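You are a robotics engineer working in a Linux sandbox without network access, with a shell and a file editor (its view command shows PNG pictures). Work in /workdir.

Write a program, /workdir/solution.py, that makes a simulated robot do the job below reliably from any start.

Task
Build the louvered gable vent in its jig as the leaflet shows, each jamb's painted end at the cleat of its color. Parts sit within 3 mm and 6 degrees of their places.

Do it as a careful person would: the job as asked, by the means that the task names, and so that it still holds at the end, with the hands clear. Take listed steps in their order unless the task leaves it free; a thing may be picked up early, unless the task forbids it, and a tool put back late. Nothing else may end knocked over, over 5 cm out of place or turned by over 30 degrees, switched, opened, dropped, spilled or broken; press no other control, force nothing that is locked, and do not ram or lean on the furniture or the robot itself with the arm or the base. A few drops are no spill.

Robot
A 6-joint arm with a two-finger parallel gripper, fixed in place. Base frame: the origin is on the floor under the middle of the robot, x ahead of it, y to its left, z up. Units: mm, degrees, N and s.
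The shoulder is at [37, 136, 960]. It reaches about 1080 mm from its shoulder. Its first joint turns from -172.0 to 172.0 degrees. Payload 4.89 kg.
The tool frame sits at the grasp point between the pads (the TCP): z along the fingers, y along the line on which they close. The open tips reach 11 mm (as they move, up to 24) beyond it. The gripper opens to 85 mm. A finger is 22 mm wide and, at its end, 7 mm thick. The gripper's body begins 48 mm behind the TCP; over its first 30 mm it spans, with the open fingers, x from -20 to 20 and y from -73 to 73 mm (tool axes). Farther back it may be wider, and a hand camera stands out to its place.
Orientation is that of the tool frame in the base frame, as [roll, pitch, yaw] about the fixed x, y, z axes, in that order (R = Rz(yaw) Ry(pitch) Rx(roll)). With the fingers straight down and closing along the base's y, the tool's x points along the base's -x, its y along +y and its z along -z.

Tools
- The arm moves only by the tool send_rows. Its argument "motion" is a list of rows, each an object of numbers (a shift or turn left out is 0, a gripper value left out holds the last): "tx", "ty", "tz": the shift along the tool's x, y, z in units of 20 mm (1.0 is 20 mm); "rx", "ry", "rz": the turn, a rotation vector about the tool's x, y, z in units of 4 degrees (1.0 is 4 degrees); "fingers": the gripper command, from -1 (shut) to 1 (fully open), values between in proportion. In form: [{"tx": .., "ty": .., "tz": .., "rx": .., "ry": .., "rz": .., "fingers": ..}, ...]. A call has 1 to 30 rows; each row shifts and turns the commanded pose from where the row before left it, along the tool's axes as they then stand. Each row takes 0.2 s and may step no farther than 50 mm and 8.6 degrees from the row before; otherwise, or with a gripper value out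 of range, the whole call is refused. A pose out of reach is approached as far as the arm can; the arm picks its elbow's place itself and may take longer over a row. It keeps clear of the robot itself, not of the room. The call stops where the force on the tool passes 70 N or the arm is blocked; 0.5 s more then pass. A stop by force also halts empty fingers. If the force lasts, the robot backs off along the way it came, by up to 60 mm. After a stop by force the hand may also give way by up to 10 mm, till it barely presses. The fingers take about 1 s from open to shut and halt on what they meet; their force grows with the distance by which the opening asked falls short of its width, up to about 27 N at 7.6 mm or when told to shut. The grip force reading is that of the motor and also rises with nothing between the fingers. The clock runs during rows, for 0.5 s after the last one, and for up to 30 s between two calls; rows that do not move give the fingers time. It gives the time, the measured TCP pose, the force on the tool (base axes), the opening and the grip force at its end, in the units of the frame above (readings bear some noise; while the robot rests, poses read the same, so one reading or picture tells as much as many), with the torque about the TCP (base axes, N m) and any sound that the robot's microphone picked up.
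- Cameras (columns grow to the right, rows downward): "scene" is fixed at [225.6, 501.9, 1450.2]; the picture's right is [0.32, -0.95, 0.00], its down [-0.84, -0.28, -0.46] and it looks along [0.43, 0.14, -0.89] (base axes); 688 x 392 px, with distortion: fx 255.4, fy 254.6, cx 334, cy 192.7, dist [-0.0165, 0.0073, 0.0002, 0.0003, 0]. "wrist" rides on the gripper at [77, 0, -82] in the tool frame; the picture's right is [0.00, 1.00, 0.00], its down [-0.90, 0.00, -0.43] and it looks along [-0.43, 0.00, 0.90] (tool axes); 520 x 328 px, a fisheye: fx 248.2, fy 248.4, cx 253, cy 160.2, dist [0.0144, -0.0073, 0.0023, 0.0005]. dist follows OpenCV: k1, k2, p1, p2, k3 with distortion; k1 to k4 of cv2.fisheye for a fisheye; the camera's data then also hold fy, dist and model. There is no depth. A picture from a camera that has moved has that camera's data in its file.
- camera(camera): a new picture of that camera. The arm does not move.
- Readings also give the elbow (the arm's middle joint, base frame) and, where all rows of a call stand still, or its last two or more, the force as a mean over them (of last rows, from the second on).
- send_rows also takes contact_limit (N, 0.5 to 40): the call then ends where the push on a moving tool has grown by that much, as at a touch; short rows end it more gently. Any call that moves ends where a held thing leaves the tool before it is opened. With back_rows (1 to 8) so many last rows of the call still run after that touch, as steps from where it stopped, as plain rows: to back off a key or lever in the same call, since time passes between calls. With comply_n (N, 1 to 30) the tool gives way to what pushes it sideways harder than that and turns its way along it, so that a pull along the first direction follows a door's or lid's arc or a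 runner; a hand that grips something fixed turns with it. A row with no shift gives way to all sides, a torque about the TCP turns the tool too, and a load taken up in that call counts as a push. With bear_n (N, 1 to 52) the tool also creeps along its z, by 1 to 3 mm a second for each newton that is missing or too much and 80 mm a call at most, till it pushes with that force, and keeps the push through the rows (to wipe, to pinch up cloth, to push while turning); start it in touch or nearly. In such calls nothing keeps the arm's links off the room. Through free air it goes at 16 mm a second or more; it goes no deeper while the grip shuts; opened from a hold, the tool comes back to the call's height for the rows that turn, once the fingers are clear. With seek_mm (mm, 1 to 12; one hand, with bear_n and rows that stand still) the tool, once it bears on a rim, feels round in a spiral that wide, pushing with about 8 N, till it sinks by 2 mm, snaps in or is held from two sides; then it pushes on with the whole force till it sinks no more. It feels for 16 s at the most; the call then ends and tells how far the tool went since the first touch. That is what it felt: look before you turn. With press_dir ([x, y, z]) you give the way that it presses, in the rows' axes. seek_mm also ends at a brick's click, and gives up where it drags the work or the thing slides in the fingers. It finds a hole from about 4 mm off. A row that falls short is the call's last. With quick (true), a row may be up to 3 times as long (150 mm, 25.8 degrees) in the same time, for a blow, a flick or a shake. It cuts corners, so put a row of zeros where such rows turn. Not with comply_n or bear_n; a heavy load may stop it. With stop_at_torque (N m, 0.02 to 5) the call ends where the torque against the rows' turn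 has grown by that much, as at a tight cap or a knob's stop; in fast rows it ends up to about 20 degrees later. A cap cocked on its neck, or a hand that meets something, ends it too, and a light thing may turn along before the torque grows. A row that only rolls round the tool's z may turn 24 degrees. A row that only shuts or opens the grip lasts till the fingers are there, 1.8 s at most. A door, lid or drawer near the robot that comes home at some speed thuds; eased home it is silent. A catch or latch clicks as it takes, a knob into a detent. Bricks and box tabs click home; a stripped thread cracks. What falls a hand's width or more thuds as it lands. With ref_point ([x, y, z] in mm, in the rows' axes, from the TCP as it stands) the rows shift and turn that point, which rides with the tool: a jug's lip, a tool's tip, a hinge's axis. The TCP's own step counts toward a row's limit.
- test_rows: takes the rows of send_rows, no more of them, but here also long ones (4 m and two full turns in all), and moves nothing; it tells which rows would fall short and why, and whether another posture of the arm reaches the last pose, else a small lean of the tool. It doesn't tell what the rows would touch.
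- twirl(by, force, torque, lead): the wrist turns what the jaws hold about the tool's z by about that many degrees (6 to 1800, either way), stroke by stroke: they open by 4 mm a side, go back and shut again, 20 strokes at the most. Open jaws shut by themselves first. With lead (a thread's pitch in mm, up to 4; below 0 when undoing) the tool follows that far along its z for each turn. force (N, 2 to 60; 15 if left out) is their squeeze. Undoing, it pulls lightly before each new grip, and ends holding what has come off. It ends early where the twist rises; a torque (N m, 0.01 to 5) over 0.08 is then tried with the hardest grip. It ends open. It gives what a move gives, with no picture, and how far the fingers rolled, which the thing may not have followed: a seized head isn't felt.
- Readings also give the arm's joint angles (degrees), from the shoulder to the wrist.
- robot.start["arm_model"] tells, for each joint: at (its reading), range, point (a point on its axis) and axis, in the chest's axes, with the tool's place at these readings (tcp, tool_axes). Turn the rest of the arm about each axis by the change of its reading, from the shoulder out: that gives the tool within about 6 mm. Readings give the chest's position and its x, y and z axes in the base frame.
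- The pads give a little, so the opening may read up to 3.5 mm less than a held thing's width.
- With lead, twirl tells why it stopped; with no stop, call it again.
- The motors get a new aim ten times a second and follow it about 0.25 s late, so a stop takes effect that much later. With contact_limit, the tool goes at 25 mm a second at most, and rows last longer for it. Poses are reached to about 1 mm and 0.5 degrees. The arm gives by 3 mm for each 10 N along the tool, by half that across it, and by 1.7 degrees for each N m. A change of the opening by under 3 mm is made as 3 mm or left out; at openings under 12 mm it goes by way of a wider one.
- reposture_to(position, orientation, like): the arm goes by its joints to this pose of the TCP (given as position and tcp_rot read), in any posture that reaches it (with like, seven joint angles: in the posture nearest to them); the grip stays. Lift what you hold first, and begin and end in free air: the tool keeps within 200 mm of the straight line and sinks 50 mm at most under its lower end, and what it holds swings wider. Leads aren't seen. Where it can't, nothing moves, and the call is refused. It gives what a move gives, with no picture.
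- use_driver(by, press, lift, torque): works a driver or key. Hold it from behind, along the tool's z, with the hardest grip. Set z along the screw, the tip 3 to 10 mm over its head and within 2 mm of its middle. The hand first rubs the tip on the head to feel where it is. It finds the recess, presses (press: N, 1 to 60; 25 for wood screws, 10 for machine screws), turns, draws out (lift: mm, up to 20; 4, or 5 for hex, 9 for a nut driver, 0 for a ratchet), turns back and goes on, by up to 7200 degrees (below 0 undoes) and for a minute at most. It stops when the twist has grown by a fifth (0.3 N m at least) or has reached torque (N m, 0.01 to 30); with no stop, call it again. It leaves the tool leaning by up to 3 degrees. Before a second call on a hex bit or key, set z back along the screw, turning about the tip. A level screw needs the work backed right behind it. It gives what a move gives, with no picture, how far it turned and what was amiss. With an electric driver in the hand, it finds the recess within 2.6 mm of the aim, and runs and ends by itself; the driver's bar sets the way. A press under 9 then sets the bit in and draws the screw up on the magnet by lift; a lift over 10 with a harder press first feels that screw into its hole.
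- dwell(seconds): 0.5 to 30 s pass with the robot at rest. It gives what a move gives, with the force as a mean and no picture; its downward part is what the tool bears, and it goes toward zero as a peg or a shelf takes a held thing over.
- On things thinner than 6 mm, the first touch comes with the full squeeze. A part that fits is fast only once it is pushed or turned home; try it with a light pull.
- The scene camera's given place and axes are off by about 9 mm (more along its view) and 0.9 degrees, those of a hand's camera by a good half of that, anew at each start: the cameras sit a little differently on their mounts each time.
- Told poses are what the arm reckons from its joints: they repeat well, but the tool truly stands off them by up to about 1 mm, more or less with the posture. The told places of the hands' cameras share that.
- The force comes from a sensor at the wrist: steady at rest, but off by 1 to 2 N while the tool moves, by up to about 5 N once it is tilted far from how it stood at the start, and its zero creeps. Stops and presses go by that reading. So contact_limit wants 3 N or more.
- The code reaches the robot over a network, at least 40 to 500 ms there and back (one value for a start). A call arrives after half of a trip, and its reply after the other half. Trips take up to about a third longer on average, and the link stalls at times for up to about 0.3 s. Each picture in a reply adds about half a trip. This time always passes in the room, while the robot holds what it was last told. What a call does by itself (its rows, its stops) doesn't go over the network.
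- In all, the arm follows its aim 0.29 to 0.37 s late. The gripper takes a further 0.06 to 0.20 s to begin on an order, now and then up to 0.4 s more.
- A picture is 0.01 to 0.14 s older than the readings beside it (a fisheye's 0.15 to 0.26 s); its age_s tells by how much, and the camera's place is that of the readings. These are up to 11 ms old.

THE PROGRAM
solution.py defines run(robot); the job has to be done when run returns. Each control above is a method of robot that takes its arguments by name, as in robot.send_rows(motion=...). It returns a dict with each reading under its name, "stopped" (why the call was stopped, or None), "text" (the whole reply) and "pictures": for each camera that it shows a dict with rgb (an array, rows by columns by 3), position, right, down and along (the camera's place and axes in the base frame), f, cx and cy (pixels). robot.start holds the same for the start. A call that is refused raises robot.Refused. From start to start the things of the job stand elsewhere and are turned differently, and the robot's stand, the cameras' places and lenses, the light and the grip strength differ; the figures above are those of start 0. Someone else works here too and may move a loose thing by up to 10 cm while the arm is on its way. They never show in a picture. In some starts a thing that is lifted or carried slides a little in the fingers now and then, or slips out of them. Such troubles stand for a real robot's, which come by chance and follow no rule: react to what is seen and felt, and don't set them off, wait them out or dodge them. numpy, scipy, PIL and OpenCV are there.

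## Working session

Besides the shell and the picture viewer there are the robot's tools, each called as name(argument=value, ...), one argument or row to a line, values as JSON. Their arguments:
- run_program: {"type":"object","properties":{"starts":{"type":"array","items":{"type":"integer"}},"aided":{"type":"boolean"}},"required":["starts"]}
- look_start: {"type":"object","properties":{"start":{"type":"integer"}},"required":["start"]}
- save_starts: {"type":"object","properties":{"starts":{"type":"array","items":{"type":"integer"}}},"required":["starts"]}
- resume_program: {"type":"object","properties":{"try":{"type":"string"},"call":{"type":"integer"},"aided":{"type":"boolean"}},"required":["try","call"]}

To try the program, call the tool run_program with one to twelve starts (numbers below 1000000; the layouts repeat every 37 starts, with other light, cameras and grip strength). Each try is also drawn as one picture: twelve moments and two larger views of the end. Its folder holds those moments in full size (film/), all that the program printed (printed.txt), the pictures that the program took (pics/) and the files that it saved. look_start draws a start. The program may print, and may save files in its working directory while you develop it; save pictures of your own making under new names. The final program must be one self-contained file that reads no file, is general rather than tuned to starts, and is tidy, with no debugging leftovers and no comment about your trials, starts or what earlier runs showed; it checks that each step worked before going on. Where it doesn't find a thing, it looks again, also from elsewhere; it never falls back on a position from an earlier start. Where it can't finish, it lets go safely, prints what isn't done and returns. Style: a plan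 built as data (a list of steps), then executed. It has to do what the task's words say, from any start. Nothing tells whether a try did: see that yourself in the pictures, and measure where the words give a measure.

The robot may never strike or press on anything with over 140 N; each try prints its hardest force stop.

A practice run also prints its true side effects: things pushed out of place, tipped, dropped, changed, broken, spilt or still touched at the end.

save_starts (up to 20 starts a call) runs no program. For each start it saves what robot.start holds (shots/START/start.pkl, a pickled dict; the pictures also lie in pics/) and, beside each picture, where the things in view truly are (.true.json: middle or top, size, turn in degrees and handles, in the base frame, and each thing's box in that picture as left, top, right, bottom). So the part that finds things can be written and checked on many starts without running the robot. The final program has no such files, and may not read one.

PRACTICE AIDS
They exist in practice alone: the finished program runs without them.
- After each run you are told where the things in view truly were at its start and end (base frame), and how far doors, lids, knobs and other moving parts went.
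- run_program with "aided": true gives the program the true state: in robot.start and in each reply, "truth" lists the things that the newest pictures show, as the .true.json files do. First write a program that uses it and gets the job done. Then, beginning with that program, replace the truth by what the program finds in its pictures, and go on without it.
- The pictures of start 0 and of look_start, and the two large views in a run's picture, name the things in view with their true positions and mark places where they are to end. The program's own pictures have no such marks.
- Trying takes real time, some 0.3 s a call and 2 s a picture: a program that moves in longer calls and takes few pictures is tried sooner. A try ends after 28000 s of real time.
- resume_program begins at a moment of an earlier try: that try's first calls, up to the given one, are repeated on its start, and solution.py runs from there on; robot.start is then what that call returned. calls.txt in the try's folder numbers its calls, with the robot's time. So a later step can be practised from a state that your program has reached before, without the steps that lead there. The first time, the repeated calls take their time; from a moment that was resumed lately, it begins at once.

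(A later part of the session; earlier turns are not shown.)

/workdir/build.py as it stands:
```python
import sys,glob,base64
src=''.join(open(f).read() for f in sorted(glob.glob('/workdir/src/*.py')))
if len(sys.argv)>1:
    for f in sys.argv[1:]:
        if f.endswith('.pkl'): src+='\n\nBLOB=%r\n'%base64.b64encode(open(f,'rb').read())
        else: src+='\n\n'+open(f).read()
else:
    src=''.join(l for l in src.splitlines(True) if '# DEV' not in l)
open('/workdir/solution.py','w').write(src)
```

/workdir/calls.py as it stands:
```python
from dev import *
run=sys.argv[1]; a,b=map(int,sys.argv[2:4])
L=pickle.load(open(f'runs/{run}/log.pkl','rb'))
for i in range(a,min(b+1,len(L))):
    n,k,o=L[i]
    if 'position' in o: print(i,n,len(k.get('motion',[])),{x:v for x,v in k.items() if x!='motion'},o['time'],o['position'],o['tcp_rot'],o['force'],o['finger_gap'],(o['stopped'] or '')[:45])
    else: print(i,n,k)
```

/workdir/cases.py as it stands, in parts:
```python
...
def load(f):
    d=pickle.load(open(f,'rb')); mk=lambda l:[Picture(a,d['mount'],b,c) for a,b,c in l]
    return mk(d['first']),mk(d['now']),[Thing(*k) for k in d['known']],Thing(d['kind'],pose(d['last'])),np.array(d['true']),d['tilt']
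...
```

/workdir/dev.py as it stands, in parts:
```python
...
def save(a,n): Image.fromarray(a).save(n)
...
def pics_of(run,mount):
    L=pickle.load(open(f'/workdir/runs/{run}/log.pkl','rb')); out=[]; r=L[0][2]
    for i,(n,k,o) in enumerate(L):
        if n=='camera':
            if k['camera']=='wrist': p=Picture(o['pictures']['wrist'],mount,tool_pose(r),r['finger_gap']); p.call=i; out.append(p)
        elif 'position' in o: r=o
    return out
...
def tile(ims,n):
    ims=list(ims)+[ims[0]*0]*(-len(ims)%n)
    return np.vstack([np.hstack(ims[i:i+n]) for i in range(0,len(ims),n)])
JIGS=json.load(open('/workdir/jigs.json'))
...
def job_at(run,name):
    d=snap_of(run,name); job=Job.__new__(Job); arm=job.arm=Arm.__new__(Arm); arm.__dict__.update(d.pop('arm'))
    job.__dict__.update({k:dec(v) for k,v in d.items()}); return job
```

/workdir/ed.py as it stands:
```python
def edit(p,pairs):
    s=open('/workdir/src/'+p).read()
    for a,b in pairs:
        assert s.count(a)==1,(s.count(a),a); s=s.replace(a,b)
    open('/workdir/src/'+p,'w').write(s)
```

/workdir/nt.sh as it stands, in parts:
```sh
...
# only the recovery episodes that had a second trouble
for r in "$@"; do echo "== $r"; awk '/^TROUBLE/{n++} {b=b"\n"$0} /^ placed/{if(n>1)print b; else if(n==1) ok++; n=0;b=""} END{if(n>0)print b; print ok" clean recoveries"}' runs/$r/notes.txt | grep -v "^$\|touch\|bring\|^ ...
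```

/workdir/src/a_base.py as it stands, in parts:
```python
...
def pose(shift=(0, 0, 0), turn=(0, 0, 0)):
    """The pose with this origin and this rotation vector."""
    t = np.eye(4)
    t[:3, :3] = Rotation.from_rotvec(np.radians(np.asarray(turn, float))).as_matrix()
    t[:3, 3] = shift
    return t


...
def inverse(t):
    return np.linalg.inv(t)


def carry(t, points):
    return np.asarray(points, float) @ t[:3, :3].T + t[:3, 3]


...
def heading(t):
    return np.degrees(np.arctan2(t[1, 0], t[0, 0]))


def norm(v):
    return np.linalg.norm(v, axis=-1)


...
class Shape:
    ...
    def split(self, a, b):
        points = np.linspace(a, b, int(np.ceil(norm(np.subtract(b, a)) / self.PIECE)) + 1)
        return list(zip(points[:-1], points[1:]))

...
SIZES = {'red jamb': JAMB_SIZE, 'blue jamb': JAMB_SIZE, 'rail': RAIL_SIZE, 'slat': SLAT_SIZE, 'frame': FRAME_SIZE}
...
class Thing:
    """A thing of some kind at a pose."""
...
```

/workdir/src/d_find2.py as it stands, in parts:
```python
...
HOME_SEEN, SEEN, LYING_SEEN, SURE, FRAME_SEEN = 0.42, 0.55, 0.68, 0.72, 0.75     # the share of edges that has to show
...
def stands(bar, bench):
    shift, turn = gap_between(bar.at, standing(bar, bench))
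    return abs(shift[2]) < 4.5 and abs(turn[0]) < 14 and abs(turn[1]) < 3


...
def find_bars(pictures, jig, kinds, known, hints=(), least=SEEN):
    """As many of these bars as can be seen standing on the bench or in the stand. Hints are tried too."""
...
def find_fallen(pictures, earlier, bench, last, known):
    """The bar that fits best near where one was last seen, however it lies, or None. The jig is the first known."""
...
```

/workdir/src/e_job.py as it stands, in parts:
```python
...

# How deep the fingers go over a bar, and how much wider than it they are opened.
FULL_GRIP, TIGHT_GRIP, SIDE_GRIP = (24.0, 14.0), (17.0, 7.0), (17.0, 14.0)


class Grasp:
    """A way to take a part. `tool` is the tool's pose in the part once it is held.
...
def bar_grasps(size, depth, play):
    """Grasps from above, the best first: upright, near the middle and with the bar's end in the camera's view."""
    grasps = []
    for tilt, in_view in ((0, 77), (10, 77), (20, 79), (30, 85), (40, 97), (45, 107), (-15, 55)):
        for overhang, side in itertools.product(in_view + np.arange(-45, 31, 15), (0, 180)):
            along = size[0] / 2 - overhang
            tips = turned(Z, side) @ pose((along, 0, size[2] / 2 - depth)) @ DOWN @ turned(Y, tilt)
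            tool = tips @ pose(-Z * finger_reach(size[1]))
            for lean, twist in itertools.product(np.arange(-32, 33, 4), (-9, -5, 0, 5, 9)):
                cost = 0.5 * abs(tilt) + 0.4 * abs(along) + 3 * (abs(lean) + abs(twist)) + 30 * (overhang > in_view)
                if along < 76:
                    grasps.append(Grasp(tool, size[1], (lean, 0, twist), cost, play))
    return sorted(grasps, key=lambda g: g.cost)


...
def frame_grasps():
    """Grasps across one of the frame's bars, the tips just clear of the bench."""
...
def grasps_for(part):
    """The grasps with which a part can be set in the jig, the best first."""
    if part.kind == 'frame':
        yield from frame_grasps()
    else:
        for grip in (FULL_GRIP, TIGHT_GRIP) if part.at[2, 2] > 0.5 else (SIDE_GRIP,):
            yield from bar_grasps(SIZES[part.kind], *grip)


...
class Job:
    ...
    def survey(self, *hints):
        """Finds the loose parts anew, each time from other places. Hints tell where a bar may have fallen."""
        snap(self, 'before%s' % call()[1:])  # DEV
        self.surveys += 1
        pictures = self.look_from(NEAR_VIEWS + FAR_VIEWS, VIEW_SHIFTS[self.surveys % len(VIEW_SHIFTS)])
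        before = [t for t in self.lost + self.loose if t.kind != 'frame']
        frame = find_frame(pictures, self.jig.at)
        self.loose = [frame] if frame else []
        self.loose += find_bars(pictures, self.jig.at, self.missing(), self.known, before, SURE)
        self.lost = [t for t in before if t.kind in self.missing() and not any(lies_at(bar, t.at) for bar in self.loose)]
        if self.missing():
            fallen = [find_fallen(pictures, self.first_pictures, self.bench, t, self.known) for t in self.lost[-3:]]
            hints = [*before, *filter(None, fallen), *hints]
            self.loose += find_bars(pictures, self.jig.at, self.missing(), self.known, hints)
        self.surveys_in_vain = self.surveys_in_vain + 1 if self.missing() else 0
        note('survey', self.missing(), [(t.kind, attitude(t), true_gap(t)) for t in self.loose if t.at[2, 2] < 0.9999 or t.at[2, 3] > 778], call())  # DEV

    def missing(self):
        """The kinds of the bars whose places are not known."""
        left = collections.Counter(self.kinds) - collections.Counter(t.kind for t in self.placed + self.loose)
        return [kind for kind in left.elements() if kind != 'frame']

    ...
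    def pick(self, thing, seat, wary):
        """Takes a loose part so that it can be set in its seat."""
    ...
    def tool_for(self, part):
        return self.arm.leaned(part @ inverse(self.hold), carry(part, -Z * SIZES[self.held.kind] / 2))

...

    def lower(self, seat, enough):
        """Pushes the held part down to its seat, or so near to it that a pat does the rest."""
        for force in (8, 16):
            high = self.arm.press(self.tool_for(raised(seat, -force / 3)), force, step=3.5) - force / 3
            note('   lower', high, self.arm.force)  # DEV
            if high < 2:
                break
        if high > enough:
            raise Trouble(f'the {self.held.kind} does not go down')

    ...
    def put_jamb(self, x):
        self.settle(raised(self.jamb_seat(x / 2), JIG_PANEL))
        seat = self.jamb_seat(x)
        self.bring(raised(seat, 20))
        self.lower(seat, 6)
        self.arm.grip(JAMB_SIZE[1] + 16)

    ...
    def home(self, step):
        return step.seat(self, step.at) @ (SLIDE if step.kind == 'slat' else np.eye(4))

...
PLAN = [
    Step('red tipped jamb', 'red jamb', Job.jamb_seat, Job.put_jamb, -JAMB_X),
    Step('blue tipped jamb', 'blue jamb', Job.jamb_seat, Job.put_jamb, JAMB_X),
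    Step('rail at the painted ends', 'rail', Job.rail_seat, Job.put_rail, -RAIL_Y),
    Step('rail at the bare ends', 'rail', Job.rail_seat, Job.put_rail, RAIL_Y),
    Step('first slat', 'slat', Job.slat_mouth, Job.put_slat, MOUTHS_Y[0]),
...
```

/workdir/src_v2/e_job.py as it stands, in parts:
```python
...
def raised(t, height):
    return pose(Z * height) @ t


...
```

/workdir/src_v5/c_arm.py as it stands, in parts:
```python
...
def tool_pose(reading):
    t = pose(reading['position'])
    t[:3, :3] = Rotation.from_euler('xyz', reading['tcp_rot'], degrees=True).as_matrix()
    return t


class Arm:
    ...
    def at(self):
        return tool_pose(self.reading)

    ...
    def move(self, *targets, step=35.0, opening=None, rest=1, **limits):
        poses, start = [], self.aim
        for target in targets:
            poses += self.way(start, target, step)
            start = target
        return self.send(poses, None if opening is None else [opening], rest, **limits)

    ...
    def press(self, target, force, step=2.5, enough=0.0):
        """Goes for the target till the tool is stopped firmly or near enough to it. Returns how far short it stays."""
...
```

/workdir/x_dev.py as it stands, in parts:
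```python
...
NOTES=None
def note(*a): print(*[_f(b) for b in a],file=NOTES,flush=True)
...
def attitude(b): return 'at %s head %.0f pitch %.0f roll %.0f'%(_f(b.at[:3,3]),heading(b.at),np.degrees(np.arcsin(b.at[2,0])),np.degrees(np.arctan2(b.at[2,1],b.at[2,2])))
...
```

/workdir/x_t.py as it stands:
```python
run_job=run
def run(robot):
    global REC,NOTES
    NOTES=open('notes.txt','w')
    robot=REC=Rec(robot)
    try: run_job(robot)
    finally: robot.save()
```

run_program(
  starts=[13,24,20,35,8,27],
  aided=true,
)

```text
start 13: the program ran to its end; ended at 1223 s after 433 calls; force stops 0; side effects: none; picture: runs/035_start13/film.png
truly, at the start (base frame, mm): red tipped jamb middle [326.0, 668.0, 773.0], turned -42.0 degrees; blue tipped jamb middle [519.0, 382.0, 773.0], turned 151.0 degrees; louver slat middle [574.0, 212.0, 772.0], turned -48.0 degrees; louver slat middle [608.0, 243.0, 772.0], turned -48.0 degrees; louver slat middle [643.0, 274.0, 772.0], turned -48.0 degrees; louver slat middle [677.0, 305.0, 772.0], turned -48.0 degrees; thick frame rail middle [711.0, 335.0, 771.0], turned -48.0 degrees; thick frame rail middle [745.0, 366.0, 771.0], turned -48.0 degrees; face frame middle [193.0, 761.0, 747.0], turned 58.0 degrees; red test cap middle [849.0, 7.0, 752.0], turned -130.0 degrees; slat stand middle [660.0, 289.0, 751.0], turned -48.0 degrees; red supply tail middle [929.0, 18.0, 748.0], turned -130.0 degrees; bonnet nut middle [932.0, -51.0, 748.0], turned -40.0 degrees
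truly, at the end (base frame, mm): red tipped jamb middle [355.0, 593.0, 785.0], turned -40.0 degrees; blue tipped jamb middle [510.0, 462.0, 785.0], turned -40.0 degrees; louver slat middle [604.0, 180.0, 772.0], turned -37.0 degrees; louver slat middle [632.0, 217.0, 772.0], turned -37.0 degrees; louver slat middle [660.0, 254.0, 772.0], turned -37.0 degrees; louver slat middle [688.0, 291.0, 772.0], turned -37.0 degrees; thick frame rail middle [721.0, 343.0, 771.0], turned -37.0 degrees; thick frame rail middle [745.0, 366.0, 771.0], turned -37.0 degrees; face frame middle [193.0, 761.0, 747.0], turned 58.0 degrees; slat stand middle [674.0, 273.0, 751.0], turned -37.0 degrees; red test cap middle [849.0, 7.0, 752.0], turned -130.0 degrees; plaster guard middle [996.0, 196.0, 768.0], turned -40.0 degrees
red tipped jamb: the arm stopped in row 1: the held thing left the tool; the commanded pose is now the measured one
blue tipped jamb: the arm stopped in row 1: the held thing left the tool; the commanded pose is now the measured one
rail at the painted ends: the arm stopped in row 1: the held thing left the tool; the commanded pose is now the measured one
rail at the painted ends: the rail is no longer where it was
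rail at the painted ends: the rail has left the fingers
rail at the painted ends: the rail could not be gripped where it lay
rail at the painted ends: the rail was not gripped at the right place
rail at the painted ends: the rail has left the fingers
rail at the painted ends: the rail could not be gripped where it lay
rail at the painted ends: the rail has left the fingers
Stopped: given up after 8 attempts.
Not done: rail at the painted ends, rail at the bare ends, first slat, second slat, third slat, fourth slat, face frame.

start 24: the program ran to its end; ended at 1564 s after 629 calls; force stops 0; side effects: none; picture: runs/035_start24/film.png
truly, at the start (base frame, mm): red tipped jamb middle [396.0, 690.0, 773.0], turned -37.0 degrees; blue tipped jamb middle [557.0, 372.0, 773.0], turned -64.0 degrees; louver slat middle [625.0, 188.0, 772.0], turned -40.0 degrees; louver slat middle [654.0, 224.0, 772.0], turned -40.0 degrees; louver slat middle [683.0, 259.0, 772.0], turned -40.0 degrees; louver slat middle [713.0, 295.0, 772.0], turned -40.0 degrees; thick frame rail middle [796.0, 433.0, 765.0], turned 147.0 degrees; thick frame rail middle [771.0, 365.0, 771.0], turned -40.0 degrees; face frame middle [229.0, 781.0, 747.0], turned -41.0 degrees; red test cap middle [856.0, -5.0, 752.0], turned -133.0 degrees; slat stand middle [698.0, 277.0, 751.0], turned -40.0 degrees; red supply tail middle [937.0, 2.0, 748.0], turned -133.0 degrees; bonnet nut middle [937.0, -66.0, 748.0], turned -43.0 degrees
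truly, at the end (base frame, mm): red tipped jamb middle [393.0, 606.0, 785.0], turned -43.0 degrees; blue tipped jamb middle [541.0, 468.0, 785.0], turned -43.0 degrees; louver slat middle [429.0, 497.0, 781.0], turned -43.0 degrees; louver slat middle [454.0, 523.0, 781.0], turned -43.0 degrees; louver slat middle [479.0, 549.0, 781.0], turned -43.0 degrees; louver slat middle [503.0, 576.0, 781.0], turned 137.0 degrees; thick frame rail middle [530.0, 604.0, 783.0], turned -43.0 degrees; thick frame rail middle [404.0, 470.0, 783.0], turned -43.0 degrees; face frame middle [467.0, 536.0, 815.0], turned 137.0 degrees; slat stand middle [697.0, 276.0, 751.0], turned -40.0 degrees
blue tipped jamb: the arm stopped in row 1: the held thing left the tool; the commanded pose is now the measured one
rail at the bare ends: the arm stopped in row 1: the held thing left the tool; the commanded pose is now the measured one
first slat: the arm stopped in row 1: the held thing left the tool; the commanded pose is now the measured one
second slat: the arm stopped in row 1: the held thing left the tool; the commanded pose is now the measured one
fourth slat: the arm stopped in row 1: the held thing left the tool; the commanded pose is now the measured one
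fourth slat: the slat is no longer where it was
fourth slat: the slat is no longer where it was
face frame: the arm stopped in row 1: the held thing left the tool; the commanded pose is now the measured one
The vent is built.

start 20: the program ran to its end; ended at 1821 s after 736 calls; force stops 0; side effects: none; picture: runs/035_start20/film.png
truly, at the start (base frame, mm): red tipped jamb middle [378.0, 784.0, 773.0], turned -35.0 degrees; blue tipped jamb middle [527.0, 496.0, 773.0], turned 138.0 degrees; louver slat middle [624.0, 353.0, 772.0], turned -62.0 degrees; louver slat middle [665.0, 374.0, 772.0], turned -62.0 degrees; louver slat middle [705.0, 396.0, 772.0], turned -62.0 degrees; louver slat middle [746.0, 417.0, 772.0], turned -62.0 degrees; thick frame rail middle [605.0, 778.0, 765.0], turned -32.0 degrees; thick frame rail middle [838.0, 593.0, 765.0], turned 150.0 degrees; face frame middle [203.0, 869.0, 747.0], turned -42.0 degrees
truly, at the end (base frame, mm): red tipped jamb middle [383.0, 717.0, 785.0], turned -40.0 degrees; blue tipped jamb middle [539.0, 587.0, 785.0], turned -40.0 degrees; louver slat middle [426.0, 609.0, 781.0], turned 140.0 degrees; louver slat middle [449.0, 638.0, 781.0], turned 140.0 degrees; louver slat middle [472.0, 665.0, 781.0], turned 140.0 degrees; louver slat middle [495.0, 693.0, 781.0], turned 140.0 degrees; thick frame rail middle [402.0, 581.0, 783.0], turned -40.0 degrees; thick frame rail middle [520.0, 722.0, 783.0], turned -40.0 degrees; face frame middle [461.0, 652.0, 815.0], turned 140.0 degrees; slat stand middle [726.0, 406.0, 751.0], turned -62.0 degrees
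red tipped jamb: the arm stopped in row 1: the held thing left the tool; the commanded pose is now the measured one
blue tipped jamb: the arm stopped in row 1: the held thing left the tool; the commanded pose is now the measured one
rail at the bare ends: the arm stopped in row 1: the held thing left the tool; the commanded pose is now the measured one
rail at the bare ends: the rail could not be gripped where it lay
first slat: the arm stopped in row 1: the held thing left the tool; the commanded pose is now the measured one
second slat: the arm stopped in row 1: the held thing left the tool; the commanded pose is now the measured one
third slat: the arm stopped in row 1: the held thing left the tool; the commanded pose is now the measured one
fourth slat: the arm stopped in row 1: the held thing left the tool; the commanded pose is now the measured one
face frame: the arm stopped in row 1: the held thing left the tool; the commanded pose is now the measured one
The vent is built.

start 35: the program ran to its end; ended at 1565 s after 667 calls; force stops 0; side effects: none; picture: runs/035_start35/film.png
truly, at the start (base frame, mm): red tipped jamb middle [563.0, 688.0, 773.0], turned 126.0 degrees; blue tipped jamb middle [768.0, 427.0, 773.0], turned -39.0 degrees; louver slat middle [744.0, 220.0, 772.0], turned -53.0 degrees; louver slat middle [781.0, 247.0, 772.0], turned -53.0 degrees; louver slat middle [818.0, 275.0, 772.0], turned -53.0 degrees; louver slat middle [854.0, 303.0, 772.0], turned -53.0 degrees; thick frame rail middle [891.0, 330.0, 771.0], turned -53.0 degrees; thick frame rail middle [1012.0, 482.0, 765.0], turned 87.0 degrees; face frame middle [379.0, 761.0, 747.0], turned -45.0 degrees
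truly, at the end (base frame, mm): red tipped jamb middle [567.0, 622.0, 785.0], turned -47.0 degrees; blue tipped jamb middle [704.0, 473.0, 785.0], turned -47.0 degrees; louver slat middle [595.0, 511.0, 781.0], turned -47.0 degrees; louver slat middle [622.0, 535.0, 781.0], turned -47.0 degrees; louver slat middle [648.0, 560.0, 781.0], turned 133.0 degrees; louver slat middle [675.0, 584.0, 781.0], turned -47.0 degrees; thick frame rail middle [568.0, 485.0, 783.0], turned -47.0 degrees; thick frame rail middle [703.0, 610.0, 783.0], turned 133.0 degrees; face frame middle [636.0, 547.0, 815.0], turned -47.0 degrees; slat stand middle [835.0, 288.0, 751.0], turned -53.0 degrees
red tipped jamb: the arm stopped in row 1: the held thing left the tool; the commanded pose is now the measured one
blue tipped jamb: the arm stopped in row 1: the held thing left the tool; the commanded pose is now the measured one
rail at the painted ends: the arm stopped in row 1: the held thing left the tool; the commanded pose is now the measured one
second slat: the arm stopped in row 1: the held thing left the tool; the commanded pose is now the measured one
third slat: the arm stopped in row 1: the held thing left the tool; the commanded pose is now the measured one
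third slat: the fingers met something on their way to the slat
third slat: the fingers met something on their way to the slat
third slat: the fingers met something on their way to the slat
third slat: the fingers met something on their way to the slat
third slat: the fingers met something on their way to the slat
face frame: the arm stopped in row 1: the held thing left the tool; the commanded pose is now the measured one
The vent is built.

start 8: the program ran to its end; ended at 1608 s after 706 calls; force stops 0; side effects: none; picture: runs/035_start8/film.png
truly, at the start (base frame, mm): red tipped jamb middle [329.0, 641.0, 773.0], turned -40.0 degrees; blue tipped jamb middle [664.0, 455.0, 773.0], turned 151.0 degrees; louver slat middle [622.0, 213.0, 772.0], turned -54.0 degrees; louver slat middle [660.0, 239.0, 772.0], turned -54.0 degrees; louver slat middle [697.0, 266.0, 772.0], turned -54.0 degrees; louver slat middle [735.0, 293.0, 772.0], turned -54.0 degrees; thick frame rail middle [876.0, 449.0, 765.0], turned -10.0 degrees; thick frame rail middle [809.0, 347.0, 771.0], turned -54.0 degrees; face frame middle [199.0, 744.0, 747.0], turned -45.0 degrees
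truly, at the end (base frame, mm): red tipped jamb middle [410.0, 604.0, 785.0], turned -45.0 degrees; blue tipped jamb middle [554.0, 462.0, 785.0], turned -45.0 degrees; louver slat middle [443.0, 494.0, 781.0], turned -45.0 degrees; louver slat middle [468.0, 520.0, 781.0], turned -45.0 degrees; louver slat middle [494.0, 546.0, 781.0], turned -45.0 degrees; louver slat middle [520.0, 571.0, 781.0], turned 135.0 degrees; thick frame rail middle [547.0, 598.0, 783.0], turned -45.0 degrees; thick frame rail middle [416.0, 468.0, 783.0], turned -45.0 degrees; face frame middle [481.0, 533.0, 815.0], turned 135.0 degrees; slat stand middle [716.0, 279.0, 751.0], turned -54.0 degrees
blue tipped jamb: the arm stopped in row 1: the held thing left the tool; the commanded pose is now the measured one
blue tipped jamb: the arm stopped in row 25: the held thing left the tool; the commanded pose is now the measured one
blue tipped jamb: the blue jamb does not go down
rail at the painted ends: the arm stopped in row 1: the held thing left the tool; the commanded pose is now the measured one
rail at the bare ends: the arm stopped in row 1: the held thing left the tool; the commanded pose is now the measured one
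second slat: the arm stopped in row 1: the held thing left the tool; the commanded pose is now the measured one
third slat: the arm stopped in row 1: the held thing left the tool; the commanded pose is now the measured one
fourth slat: the arm stopped in row 1: the held thing left the tool; the commanded pose is now the measured one
face frame: the arm stopped in row 1: the held thing left the tool; the commanded pose is now the measured one
The vent is built.

start 27: the program ran to its end; ended at 1572 s after 590 calls; force stops 0; side effects: none; picture: runs/035_start27/film.png
truly, at the start (base frame, mm): red tipped jamb middle [356.0, 788.0, 773.0], turned -38.0 degrees; blue tipped jamb middle [612.0, 570.0, 773.0], turned -48.0 degrees; louver slat middle [594.0, 334.0, 772.0], turned -47.0 degrees; louver slat middle [628.0, 366.0, 772.0], turned -47.0 degrees; louver slat middle [662.0, 397.0, 772.0], turned -47.0 degrees; louver slat middle [695.0, 428.0, 772.0], turned -47.0 degrees; thick frame rail middle [729.0, 460.0, 771.0], turned -47.0 degrees; thick frame rail middle [763.0, 491.0, 771.0], turned -47.0 degrees; face frame middle [167.0, 824.0, 747.0], turned -33.0 degrees; slat stand middle [679.0, 413.0, 751.0], turned -47.0 degrees; red test cap middle [879.0, 126.0, 752.0], turned -129.0 degrees
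truly, at the end (base frame, mm): red tipped jamb middle [371.0, 699.0, 785.0], turned -39.0 degrees; blue tipped jamb middle [529.0, 573.0, 785.0], turned -39.0 degrees; louver slat middle [416.0, 594.0, 781.0], turned -39.0 degrees; louver slat middle [438.0, 622.0, 781.0], turned -39.0 degrees; louver slat middle [460.0, 650.0, 781.0], turned -39.0 degrees; louver slat middle [484.0, 677.0, 781.0], turned -39.0 degrees; thick frame rail middle [393.0, 565.0, 783.0], turned -39.0 degrees; thick frame rail middle [507.0, 708.0, 783.0], turned -39.0 degrees; face frame middle [450.0, 636.0, 815.0], turned 142.0 degrees; slat stand middle [679.0, 413.0, 751.0], turned -47.0 degrees
red tipped jamb: the arm stopped in row 1: the held thing left the tool; the commanded pose is now the measured one
blue tipped jamb: the arm stopped in row 1: the held thing left the tool; the commanded pose is now the measured one
rail at the painted ends: the arm stopped in row 1: the held thing left the tool; the commanded pose is now the measured one
rail at the bare ends: the arm stopped in row 1: the held thing left the tool; the commanded pose is now the measured one
rail at the bare ends: a rail is not to be seen
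first slat: the arm stopped in row 1: the held thing left the tool; the commanded pose is now the measured one
second slat: the arm stopped in row 1: the held thing left the tool; the commanded pose is now the measured one
face frame: the arm stopped in row 1: the held thing left the tool; the commanded pose is now the measured one
The vent is built.
```

```bash
cd /workdir; python build.py x_dev.py x_t.py; F='s/; the commanded pose is now the measured one//;s/(0.00 0.00 0.00) //'; sed -n '/^DROP rail/,$p' runs/035_start13/notes.txt | grep -v "touch\|found" | sed "$F" | cut -c1-140 | sed -n 3,16p; echo; grep -B7 -A0 "TROUBLE the fingers met" runs/035_start35/notes.txt | grep "^survey\|^pick\|   met"| sed "$F" | cut -c1-140 | head -9; echo; grep -B7 -A5 "does not go down" runs/035_start8/notes.txt | grep -v touch | cut -c1-150; python - <<'E'
from dev import *
import re
ims=[]
for s,pat in ((13,'rail has left'),(35,'fingers met')):
    L=pickle.load(open(f'runs/035_start{s}/log.pkl','rb')); t=open(f'runs/035_start{s}/notes.txt').read()
    n=int(re.findall(r'TROUBLE the %s.*#(\d+)'%pat,t)[0])
    b=max(int(c) for c in re.findall(r'^pick.*#(\d+)',t,re.M) if int(c)<n)
    for i in (b,n+1,n+2):
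        p=list(L[i][2]['pictures'].values())[0]; ims.append(cv2.resize(p['rgb'],(520,320)))
save(tile(ims,3),'v.png')
E
```

```text
survey () ((rail at (718.6 348.8 769.7) head 132 pitch 0 roll 78 TRUE (0.52 1.35 -0.01) tilt 77)) #209
pick slat 9.40 0.87 #212
   stand (-74.5 -66.0 0.00) (2.70 1.50 -0.60) #216
pick rail 9.40 0.40 #219
TROUBLE the rail is no longer where it was #219 85.1
survey () ((rail at (644.7 282.5 770.0) head 132 pitch 0 roll 78 TRUE (0.21 0.89 0.78) tilt 77)) #248
pick rail 81.4 (24.0 0.00 0.00) 0.69 #250
   end 0.62 True
TROUBLE the rail has left the fingers #255 19.5
survey () () #283
   shove -0.49 -0.10 (-1.30 -1.50 -0.50) #287
TROUBLE the rail could not be gripped where it lay #287 0.00
survey () ((rail at (695.4 327.7 770.2) head 131 pitch 0 roll 79 TRUE (0.48 0.82 -0.01) tilt 78)) #316
pick rail 81.4 (24.0 0.00 0.00) 0.59 #318

survey () ((slat at (653.0 563.4 790.3) head 133 pitch 0 roll -5 TRUE (0.11 9.09 22.5) tilt 90)) #357
pick slat 9.40 0.85 #359
   met ((0.13 0.01 -24.9) (0.00 -0.04 0.19)) (0.30 -0.30 1.20) (0.06 0.06 0.00)
survey () ((slat at (654.2 564.5 789.4) head 133 pitch 0 roll -7 TRUE (0.09 9.67 23.9) tilt 90)) #390
pick slat 27.4 (4.00 0.00 0.00) 0.59 #392
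   met ((0.65 0.33 -25.1) (0.15 0.05 -0.21)) (0.30 -0.60 1.10) (0.05 0.05 0.01)
survey () ((slat at (652.9 563.7 790.3) head 133 pitch 0 roll -4 TRUE (-0.84 8.64 22.4) tilt 90)) #423
pick slat 9.40 0.85 #425
   met ((-0.01 -0.48 -24.9) (0.05 0.22 -0.12)) (0.20 -1.30 1.50) (0.14 0.09 0.00)

 check (0.79 46.6) ((-0.85 -0.54 0.07) (0.03 -0.03 -0.14)) jig (0.26 -0.68 0.31) TRUE (0.37 0.47 -0.51) tilt 0 #153
   bring 2 0.50
   lower 7.71 (-0.30 0.40 -0.30)
   lower 7.31 (-2.50 -1.30 3.00)
TROUBLE the blue jamb does not go down #165 17.9
   found blue jamb 0.87 False
survey () ((blue jamb at (516.7 496.0 785.9) head 45 pitch -0 roll -0 TRUE (0.23 -0.25 0.10) tilt 0)) #198
pick blue jamb 13.2 (0.00 0.00 0.00) 0.88 #201
   end 2.36 True
   lifted 0.80 0.06 17.9
```

View /workdir/v.png

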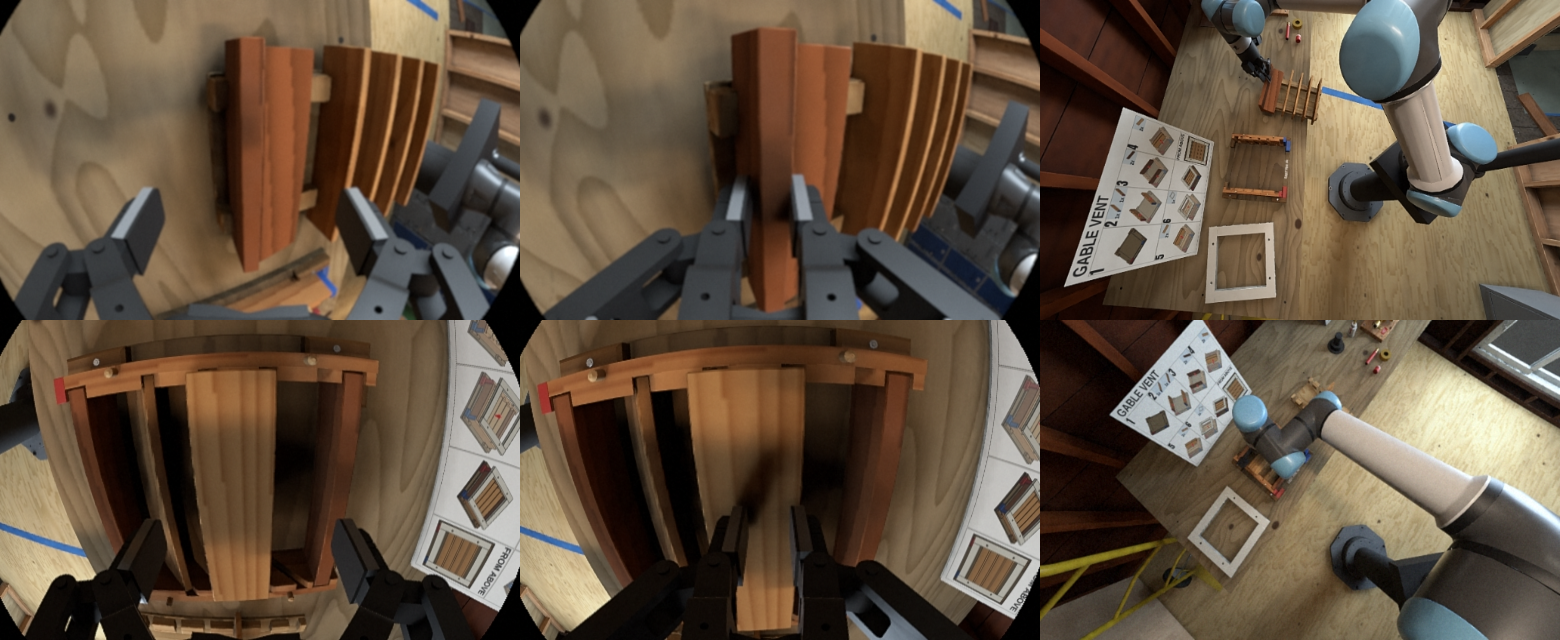

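```bash
cd /workdir && grep -H "^   lower [3-9]\|^   lower [1-9][0-9]" runs/02[3-9]*/notes.txt runs/03*/notes.txt | cut -c6-80; python calls.py 035_start8 153 165 | cut -c1-125; python - <<'E'
from dev import *
L=pickle.load(open('runs/035_start8/log.pkl','rb'))
jig=pose((*JIGS['8'][:2],752),Z*JIGS['8'][2])
for i in range(152,167):
    o=L[i][2]
    if 'position' in o: t=inverse(jig)@tool_pose(o); print(i,t[:3,3].round(1),round(heading(t),2),np.degrees(t[:2,2]).round(2),(jig[:3,:3].T@o['ft_torque']).round(2))
    if o.get('truth') and L[i][0]=='camera':
        tr=o['truth']; tr=tr['things'] if isinstance(tr,dict) else tr
        print([(carry(inverse(jig),t['centre']).round(1),t['yaw']-JIGS['8'][2],t.get('tilt')) for t in tr if 'jamb' in t['name']])
E
```

```text
024_start117/notes.txt:   lower 8.87 (0.40 0.10 1.30)
024_start117/notes.txt:   lower 8.77 (0.60 0.90 1.10)
024_start117/notes.txt:   lower 4.01 (1.30 0.50 -0.10)
024_start117/notes.txt:   lower 3.81 (1.70 0.00 1.20)
024_start120/notes.txt:   lower 3.71 (-0.50 -0.60 0.30)
024_start120/notes.txt:   lower 3.61 (-1.70 -1.10 2.40)
024_start120/notes.txt:   lower 4.14 (-0.80 -0.80 1.80)
024_start120/notes.txt:   lower 4.04 (-0.10 -0.60 -0.30)
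024_start120/notes.txt:   lower 3.85 (-1.10 -0.40 1.40)
024_start120/notes.txt:   lower 3.75 (-0.70 -0.50 -0.20)
024_start120/notes.txt:   lower 4.03 (-0.30 -0.80 -0.10)
024_start120/notes.txt:   lower 3.93 (-0.20 -1.00 0.30)
024_start129/notes.txt:   lower 3.54 (-1.60 -0.80 2.50)
024_start129/notes.txt:   lower 3.34 (-0.60 -0.10 0.30)
024_start129/notes.txt:   lower 4.33 (-2.30 -1.20 2.40)
024_start129/notes.txt:   lower 4.23 (-0.90 0.00 -0.10)
024_start136/notes.txt:   lower 5.39 (0.20 0.10 1.90)
025_start150/notes.txt:   lower 5.65 (0.00 0.20 -0.70)
025_start150/notes.txt:   lower 3.35 (-0.20 0.50 0.20)
025_start156/notes.txt:   lower 3.21 (-0.50 -1.20 1.80)
025_start156/notes.txt:   lower 3.11 (-0.10 0.00 0.60)
025_start157/notes.txt:   lower 3.78 (-1.90 -1.20 1.50)
025_start157/notes.txt:   lower 3.58 (-0.80 -0.30 -0.70)
025_start159/notes.txt:   lower 3.22 (0.10 0.20 0.20)
026_start1/notes.txt:   lower 8.08 (-0.60 0.80 0.80)
026_start1/notes.txt:   lower 7.88 (-1.40 -0.20 1.00)
029_start20/notes.txt:   lower 3.62 (-0.50 0.70 -0.80)
029_start20/notes.txt:   lower 3.42 (-0.50 0.10 -0.50)
029_start9/notes.txt:   lower 3.24 (0.30 -0.30 -0.40)
031_start107/notes.txt:   lower 3.68 (-1.10 -1.00 2.30)
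031_start107/notes.txt:   lower 3.58 (0.10 -0.40 -0.90)
031_start33/notes.txt:   lower 17.2 (-3.20 1.30 1.10)
031_start33/notes.txt:   lower 17.2 (-3.70 1.70 1.60)
032_start17/notes.txt:   lower 3.32 (-0.60 0.20 0.50)
032_start20/notes.txt:   lower 3.50 (-0.60 0.30 -0.30)
032_start20/notes.txt:   lower 3.30 (-0.60 0.30 -0.30)
032_start33/notes.txt:   lower 9.29 (0.40 -0.50 1.30)
032_start33/notes.txt:   lower 9.19 (0.90 0.00 0.40)
032_start33/notes.txt:   lower 9.29 (0.20 -0.50 0.70)
032_start33/notes.txt:   lower 9.19 (0.50 -0.50 1.40)
032_start4/notes.txt:   lower 4.66 (0.50 0.10 0.60)
032_start4/notes.txt:   lower 4.66 (0.90 -0.50 0.60)
033_start160/notes.txt:   lower 3.41 (-0.20 -0.20 -0.70)
033_start160/notes.txt:   lower 3.11 (-2.60 -2.90 3.30)
033_start160/notes.txt:   lower 4.09 (-0.40 -0.90 0.30)
033_start160/notes.txt:   lower 3.89 (-1.50 -2.20 2.50)
033_start163/notes.txt:   lower 3.27 (-0.20 0.20 1.30)
033_start163/notes.txt:   lower 3.07 (-0.20 0.00 0.90)
033_start164/notes.txt:   lower 3.34 (-0.30 -0.20 -0.30)
033_start165/notes.txt:   lower 3.28 (-0.20 0.20 0.70)
033_start181/notes.txt:   lower 3.06 (-0.40 -0.90 0.30)
034_start12/notes.txt:   lower 4.52 (-0.60 1.60 2.40)
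034_start13/notes.txt:   lower 7.93 (0.70 -2.20 3.70)
034_start13/notes.txt:   lower 7.83 (-0.70 -4.40 3.70)
034_start17/notes.txt:   lower 3.98 (-0.20 0.10 0.90)
034_start17/notes.txt:   lower 3.78 (-1.00 -0.40 1.20)
034_start17/notes.txt:   lower 8.70 (-0.50 -0.20 0.30)
034_start20/notes.txt:   lower 3.59 (-0.20 0.40 -0.70)
034_start20/notes.txt:   lower 3.49 (-0.80 -0.60 0.30)
034_start5/notes.txt:   lower 5.18 (-0.70 -0.50 0.40)
034_start5/notes.txt:   lower 5.08 (-1.70 -1.60 1.80)
035_start24/notes.txt:   lower 3.64 (-0.90 -0.60 -0.50)
035_start24/notes.txt:   lower 3.54 (-0.80 -0.70 -0.10)
035_start8/notes.txt:   lower 7.71 (-0.30 0.40 -0.30)
035_start8/notes.txt:   lower 7.31 (-2.50 -1.30 3.00)
153 camera {'camera': 'wrist'}
154 send_rows 4 {} 406.7 [540.9, 520.4, 831.8] [179.9, 0.1, 45.4] [0.0, -0.1, -1.1] 17.9 
155 send_rows 12 {'contact_limit': 6} 409.7 [576.7, 485.1, 841.8] [179.9, 0.1, 45.4] [0.1, 0.4, -0.8] 17.9 
156 send_rows 6 {} 411.6 [576.7, 485.2, 829.5] [179.9, 0.1, 45.4] [0.3, 0.0, -0.2] 17.9 
157 send_rows 1 {} 412.4 [577.0, 486.5, 834.0] [179.9, 0.1, 46.4] [0.2, 0.1, -0.8] 17.9 
158 send_rows 3 {} 413.6 [577.1, 486.5, 829.1] [179.9, 0.0, 45.2] [0.0, 0.3, -0.5] 17.9 
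159 send_rows 1 {} 414.5 [577.0, 485.6, 833.1] [179.9, 0.0, 44.5] [0.4, 0.4, -0.9] 17.9 
160 send_rows 3 {} 415.7 [577.1, 485.8, 828.4] [179.9, -0.1, 45.2] [0.1, 0.1, -0.5] 17.9 
161 send_rows 8 {'contact_limit': 8} 417.4 [577.1, 485.6, 819.0] [179.8, -0.5, 45.2] [0.1, -0.2, -0.6] 17.9 stopped in row 5:
162 send_rows 5 {'contact_limit': 8} 418.6 [577.0, 485.6, 817.9] [179.9, -0.3, 45.3] [0.3, 0.0, -0.7] 17.9 stopped in row 3: 
163 send_rows 5 {'contact_limit': 8} 419.9 [576.5, 485.1, 816.0] [179.9, -0.4, 45.3] [-2.6, -1.5, 3.7] 17.9 stopped in row 4:
164 send_rows 4 {'contact_limit': 8} 420.9 [576.9, 484.9, 816.1] [-180.0, -0.2, 45.4] [-0.3, 0.4, -0.3] 17.9 stopped in row 2
165 send_rows 5 {'contact_limit': 16} 422.2 [576.5, 484.9, 815.7] [-180.0, -0.1, 45.4] [-2.5, -1.3, 3.0] 17.9 stopped in row 
152 [44.5 24.7 62.1] 89.63 [ 0.1 -0.1] [-0.01 -0.05 -0.02]
[(array([-107.6,   -7.3,   33. ]), -0.7714854702696812, 0), (array([44.5, -8.6, 39. ]), -0.7714854702696812, 0)]
154 [44.5 24.1 79.8] 89.63 [ 0.1 -0.1] [ 0.03  0.01 -0.03]
155 [94.8 23.8 89.8] 89.63 [ 0.1 -0.1] [-0.04 -0.04 -0.01]
156 [94.7 23.9 77.5] 89.63 [ 0.1 -0.1] [0.01 0.02 0.  ]
157 [94.1 25.  82. ] 90.63 [ 0.1 -0.1] [ 0.    0.   -0.04]
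158 [94.1 25.1 77.1] 89.43 [ 0.1 -0. ] [-0.02 -0.04 -0.01]
159 [94.7 24.4 81.1] 88.73 [ 0.1 -0. ] [-0.04  0.   -0.04]
160 [94.6 24.6 76.4] 89.43 [0.1 0.1] [-0.01  0.01 -0.01]
161 [94.8 24.4 67. ] 89.43 [0.2 0.5] [ 0.04  0.03 -0.01]
162 [94.7 24.4 65.9] 89.53 [0.1 0.3] [-0.01  0.04 -0.02]
163 [94.7 23.7 64. ] 89.53 [0.1 0.4] [-0.07 -0.04  0.  ]
164 [95.1 23.8 64.1] 89.63 [0.  0.2] [ 0.02 -0.06  0.  ]
165 [94.8 23.5 63.7] 89.63 [0.  0.1] [ 0.03 -0.07  0.01]
[(array([-107.6,   -7.3,   33. ]), -0.7714854702696812, 0), (array([93.9, -9.3, 39. ]), -0.7714854702696812, 3)]
```

```bash
cd /workdir && python - <<'E'
from ed import edit
edit('e_job.py',[
('''    def lower(self, seat, enough):
        """Pushes the held part down to its seat, or so near to it that a pat does the rest."""
        for force in (8, 16):
            high = self.arm.press(self.tool_for(raised(seat, -force / 3)), force, step=3.5) - force / 3
            note('   lower', high, self.arm.force)  # DEV
            if high < 2:
                break
        if high > enough:
''','''    def lower(self, seat, enough, nudge=(0, 0, 0)):
        """Pushes the held part down to its seat, or so near that a pat does the rest. If it sticks, it is nudged."""
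        def push(place, force):
            return self.arm.press(self.tool_for(raised(place, -force / 3)), force, step=3.5) - force / 3

        high = push(seat, 8)
        note('   lower', high, self.arm.force)  # DEV
        if high > 2:
            self.arm.move(pose(nudge + Z) @ self.arm.aim)
            high = push(pose(nudge) @ seat, 16)
            note('   lower2', high, self.arm.force)  # DEV
        if high > enough:
'''),
("self.lower(seat, 6)","self.lower(seat, 6, nudge=1.2 * np.sign(x) * self.jig.at[:3, 0])"),
("""# How deep the fingers go over a bar, and how much wider than it they are opened.
FULL_GRIP, TIGHT_GRIP, SIDE_GRIP = (24.0, 14.0), (17.0, 7.0), (17.0, 14.0)
""","""# How deep the fingers go over a bar, and how much wider than it they are opened.
FULL_GRIP, TIGHT_GRIP, SIDE_GRIP = (24.0, 14.0), (14.0, 8.0), (17.0, 14.0)
"""),
("grasps.append(Grasp(tool, size[1], (lean, 0, twist), cost, play))","grasps.append(Grasp(tool, size[1], (lean, 0, twist), cost + 5 * (FULL_GRIP[0] - depth), play))"),
('''        yield from frame_grasps()
    else:
        for grip in (FULL_GRIP, TIGHT_GRIP) if part.at[2, 2] > 0.5 else (SIDE_GRIP,):
            yield from bar_grasps(SIZES[part.kind], *grip)
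''','''        return frame_grasps()
    grips = (FULL_GRIP, TIGHT_GRIP) if part.at[2, 2] > 0.5 else (SIDE_GRIP,)
    return sorted((g for grip in grips for g in bar_grasps(SIZES[part.kind], *grip)), key=lambda g: g.cost)
'''),
("""        self.loose += find_bars(pictures, self.jig.at, self.missing(), self.known, before, SURE)
""","""        upright = [t for t in before if stands(t, self.bench)]
        self.loose += find_bars(pictures, self.jig.at, self.missing(), self.known, upright, SURE)
"""),
])
E
cat > sv.py <<'E'
from dev import *
import dev,re,io
# replays logged surveys of aided runs with the present finder
dev.NOTES=io.StringIO(); dev.snap=lambda *a:0
k=int(sys.argv[1]); n=bad=0; todo=[]
for pat in sys.argv[2:]:
    pat,_,only=pat.partition(':')
    for f in sorted(glob.glob(f'runs/{pat}/snap_before*.pkl')):
        c=int(re.findall(r'before(\d+)',f)[0])
        if not only or any(0<int(o)-c<32 for o in only.split(',')): todo.append((f.split('/')[1],c))
todo.sort(); last=None
for run,c in todo[k::2]:
    job=job_at(run,f'before{c}')
    if run!=last: L=pickle.load(open(f'runs/{run}/log.pkl','rb')); P=pics_of(run,job.arm.mount); last=run
    now=[p for p in P if p.call>c][:12]; job.first_pictures=P[:12]; job.look_from=lambda *a:now; job.surveys_in_vain=0
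    tr={}
    for p in now:
        t=L[p.call][2]['truth']
        for t in (t['things'] if isinstance(t,dict) else t): tr[tuple(t['centre'])]=t
    st=PLAN[len(job.placed)]; job.survey(Thing(st.kind,job.home(st))); n+=1
    errs=[(t.kind,round(e),attitude(t)) for t in job.loose if (e:=min(norm(np.array(c)-carry(t.at,Z*5*('jamb' in t.kind))) for c in tr))>4]
    if errs or job.missing(): bad+=1; print(run,now[-1].call,job.missing(),errs,flush=True)
print(bad,'bad of',n)
E
export OMP_NUM_THREADS=1; python plan2.py | grep "NONE\|c[5-9][0-9]\|c1[0-9][0-9]" | cut -c1-200; (python sv.py 0 '035*' > o0.txt 2>&1 & python sv.py 1 '035*' > o1.txt 2>&1; wait; sort o0.txt o1.txt)
```

```text
2 blue jamb c25 tilt0 al33 [4 0]; rail c67 tilt14 al-66 [12  0]
10 rail c57 tilt0 al23 [-16   0]
21 rail c57 tilt0 al23 [16  0]
33 rail c105 tilt0 al-53 [28  0]; PAT rail at the bare ends; slat c21 tilt40 al-11 [0 0]; PAT fourth slat
35 rail c115 tilt14 al-66 [-28   0]
Still running in the background as job /tmp/bash_jobs.1000/5a00c5e850f1 (pid 5463).
```

```bash
cd /workdir && sort o0.txt o1.txt | cut -c1-200
```

```text
035_start13 283 [] [('rail', 11, 'at (619.8 257.2 770.5) head 132 pitch 0 roll 0')]
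035_start27 259 ['rail'] []
035_start35 357 [] [('slat', 24, 'at (653.0 563.4 790.3) head 133 pitch 0 roll -5')]
035_start35 423 [] [('slat', 24, 'at (652.9 563.7 790.3) head 133 pitch 0 roll -4')]
035_start35 456 [] [('slat', 25, 'at (653.1 563.9 790.0) head 133 pitch 0 roll -5')]
035_start35 489 [] [('slat', 24, 'at (653.1 563.4 790.4) head 133 pitch 0 roll -5')]
2 bad of 27
4 bad of 26
```

```bash
cd /workdir && cat >> sv.py <<'E'
if len(todo)<3:
    print(dev.NOTES.getvalue())
    for r in sorted(find_fallen.log,key=lambda r:-r[0])[:6]: print(np.round(r[:3],2),attitude(r[3]))
E
export OMP_NUM_THREADS=1; python sv.py 0 '035_start35:357' | cut -c1-150 & python sv.py 0 '035_start13:283' | cut -c1-150; wait
```

```text
035_start35 357 [] [('slat', 24, 'at (653.0 563.4 790.3) head 133 pitch 0 roll -5')]
1 bad of 1
   found slat 0.87 False
survey () ((slat at (653.0 563.4 790.3) head 133 pitch 0 roll -5 )) 

[ 57.71   0.87 209.91] at (653.0 563.5 790.3) head 133 pitch 0 roll -5
[ 56.94   0.87 209.91] at (653.0 563.5 790.3) head 133 pitch 0 roll -5
[ 37.35   0.8  190.17] at (644.5 555.6 811.8) head 133 pitch 0 roll 90
[ 37.27   0.8  190.17] at (644.5 555.6 811.8) head 133 pitch 0 roll 90
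[ 37.24   0.8  190.17] at (644.5 555.6 811.8) head 133 pitch 0 roll 90
[ 33.2    0.78 186.81] at (644.4 555.7 811.8) head 133 pitch 0 roll 90
035_start13 283 [] [('rail', 11, 'at (619.8 257.2 770.5) head 132 pitch 0 roll 0')]
1 bad of 1
   found rail 0.62 True
survey () () 

[ 29.99   0.72 245.6 ] at (683.3 310.7 770.7) head 132 pitch 1 roll 9
[ 29.88   0.72 245.6 ] at (683.3 310.7 770.7) head 132 pitch 1 roll 9
[ 28.81   0.72 245.59] at (683.3 310.7 770.7) head 132 pitch 1 roll 9
[ 28.7    0.72 245.59] at (683.3 310.7 770.7) head 132 pitch 1 roll 9
[ 26.04   0.7  254.79] at (689.1 315.8 770.0) head 132 pitch 1 roll -9
[ 25.92   0.72 220.42] at (655.6 292.1 770.3) head 132 pitch 0 roll 81
```

```bash
cd /workdir && rm -rf runs/035*/pics; python build.py x_dev.py x_t.py; rm -rf src_v5; cp -r src src_v5
```

```text
(no output)
```

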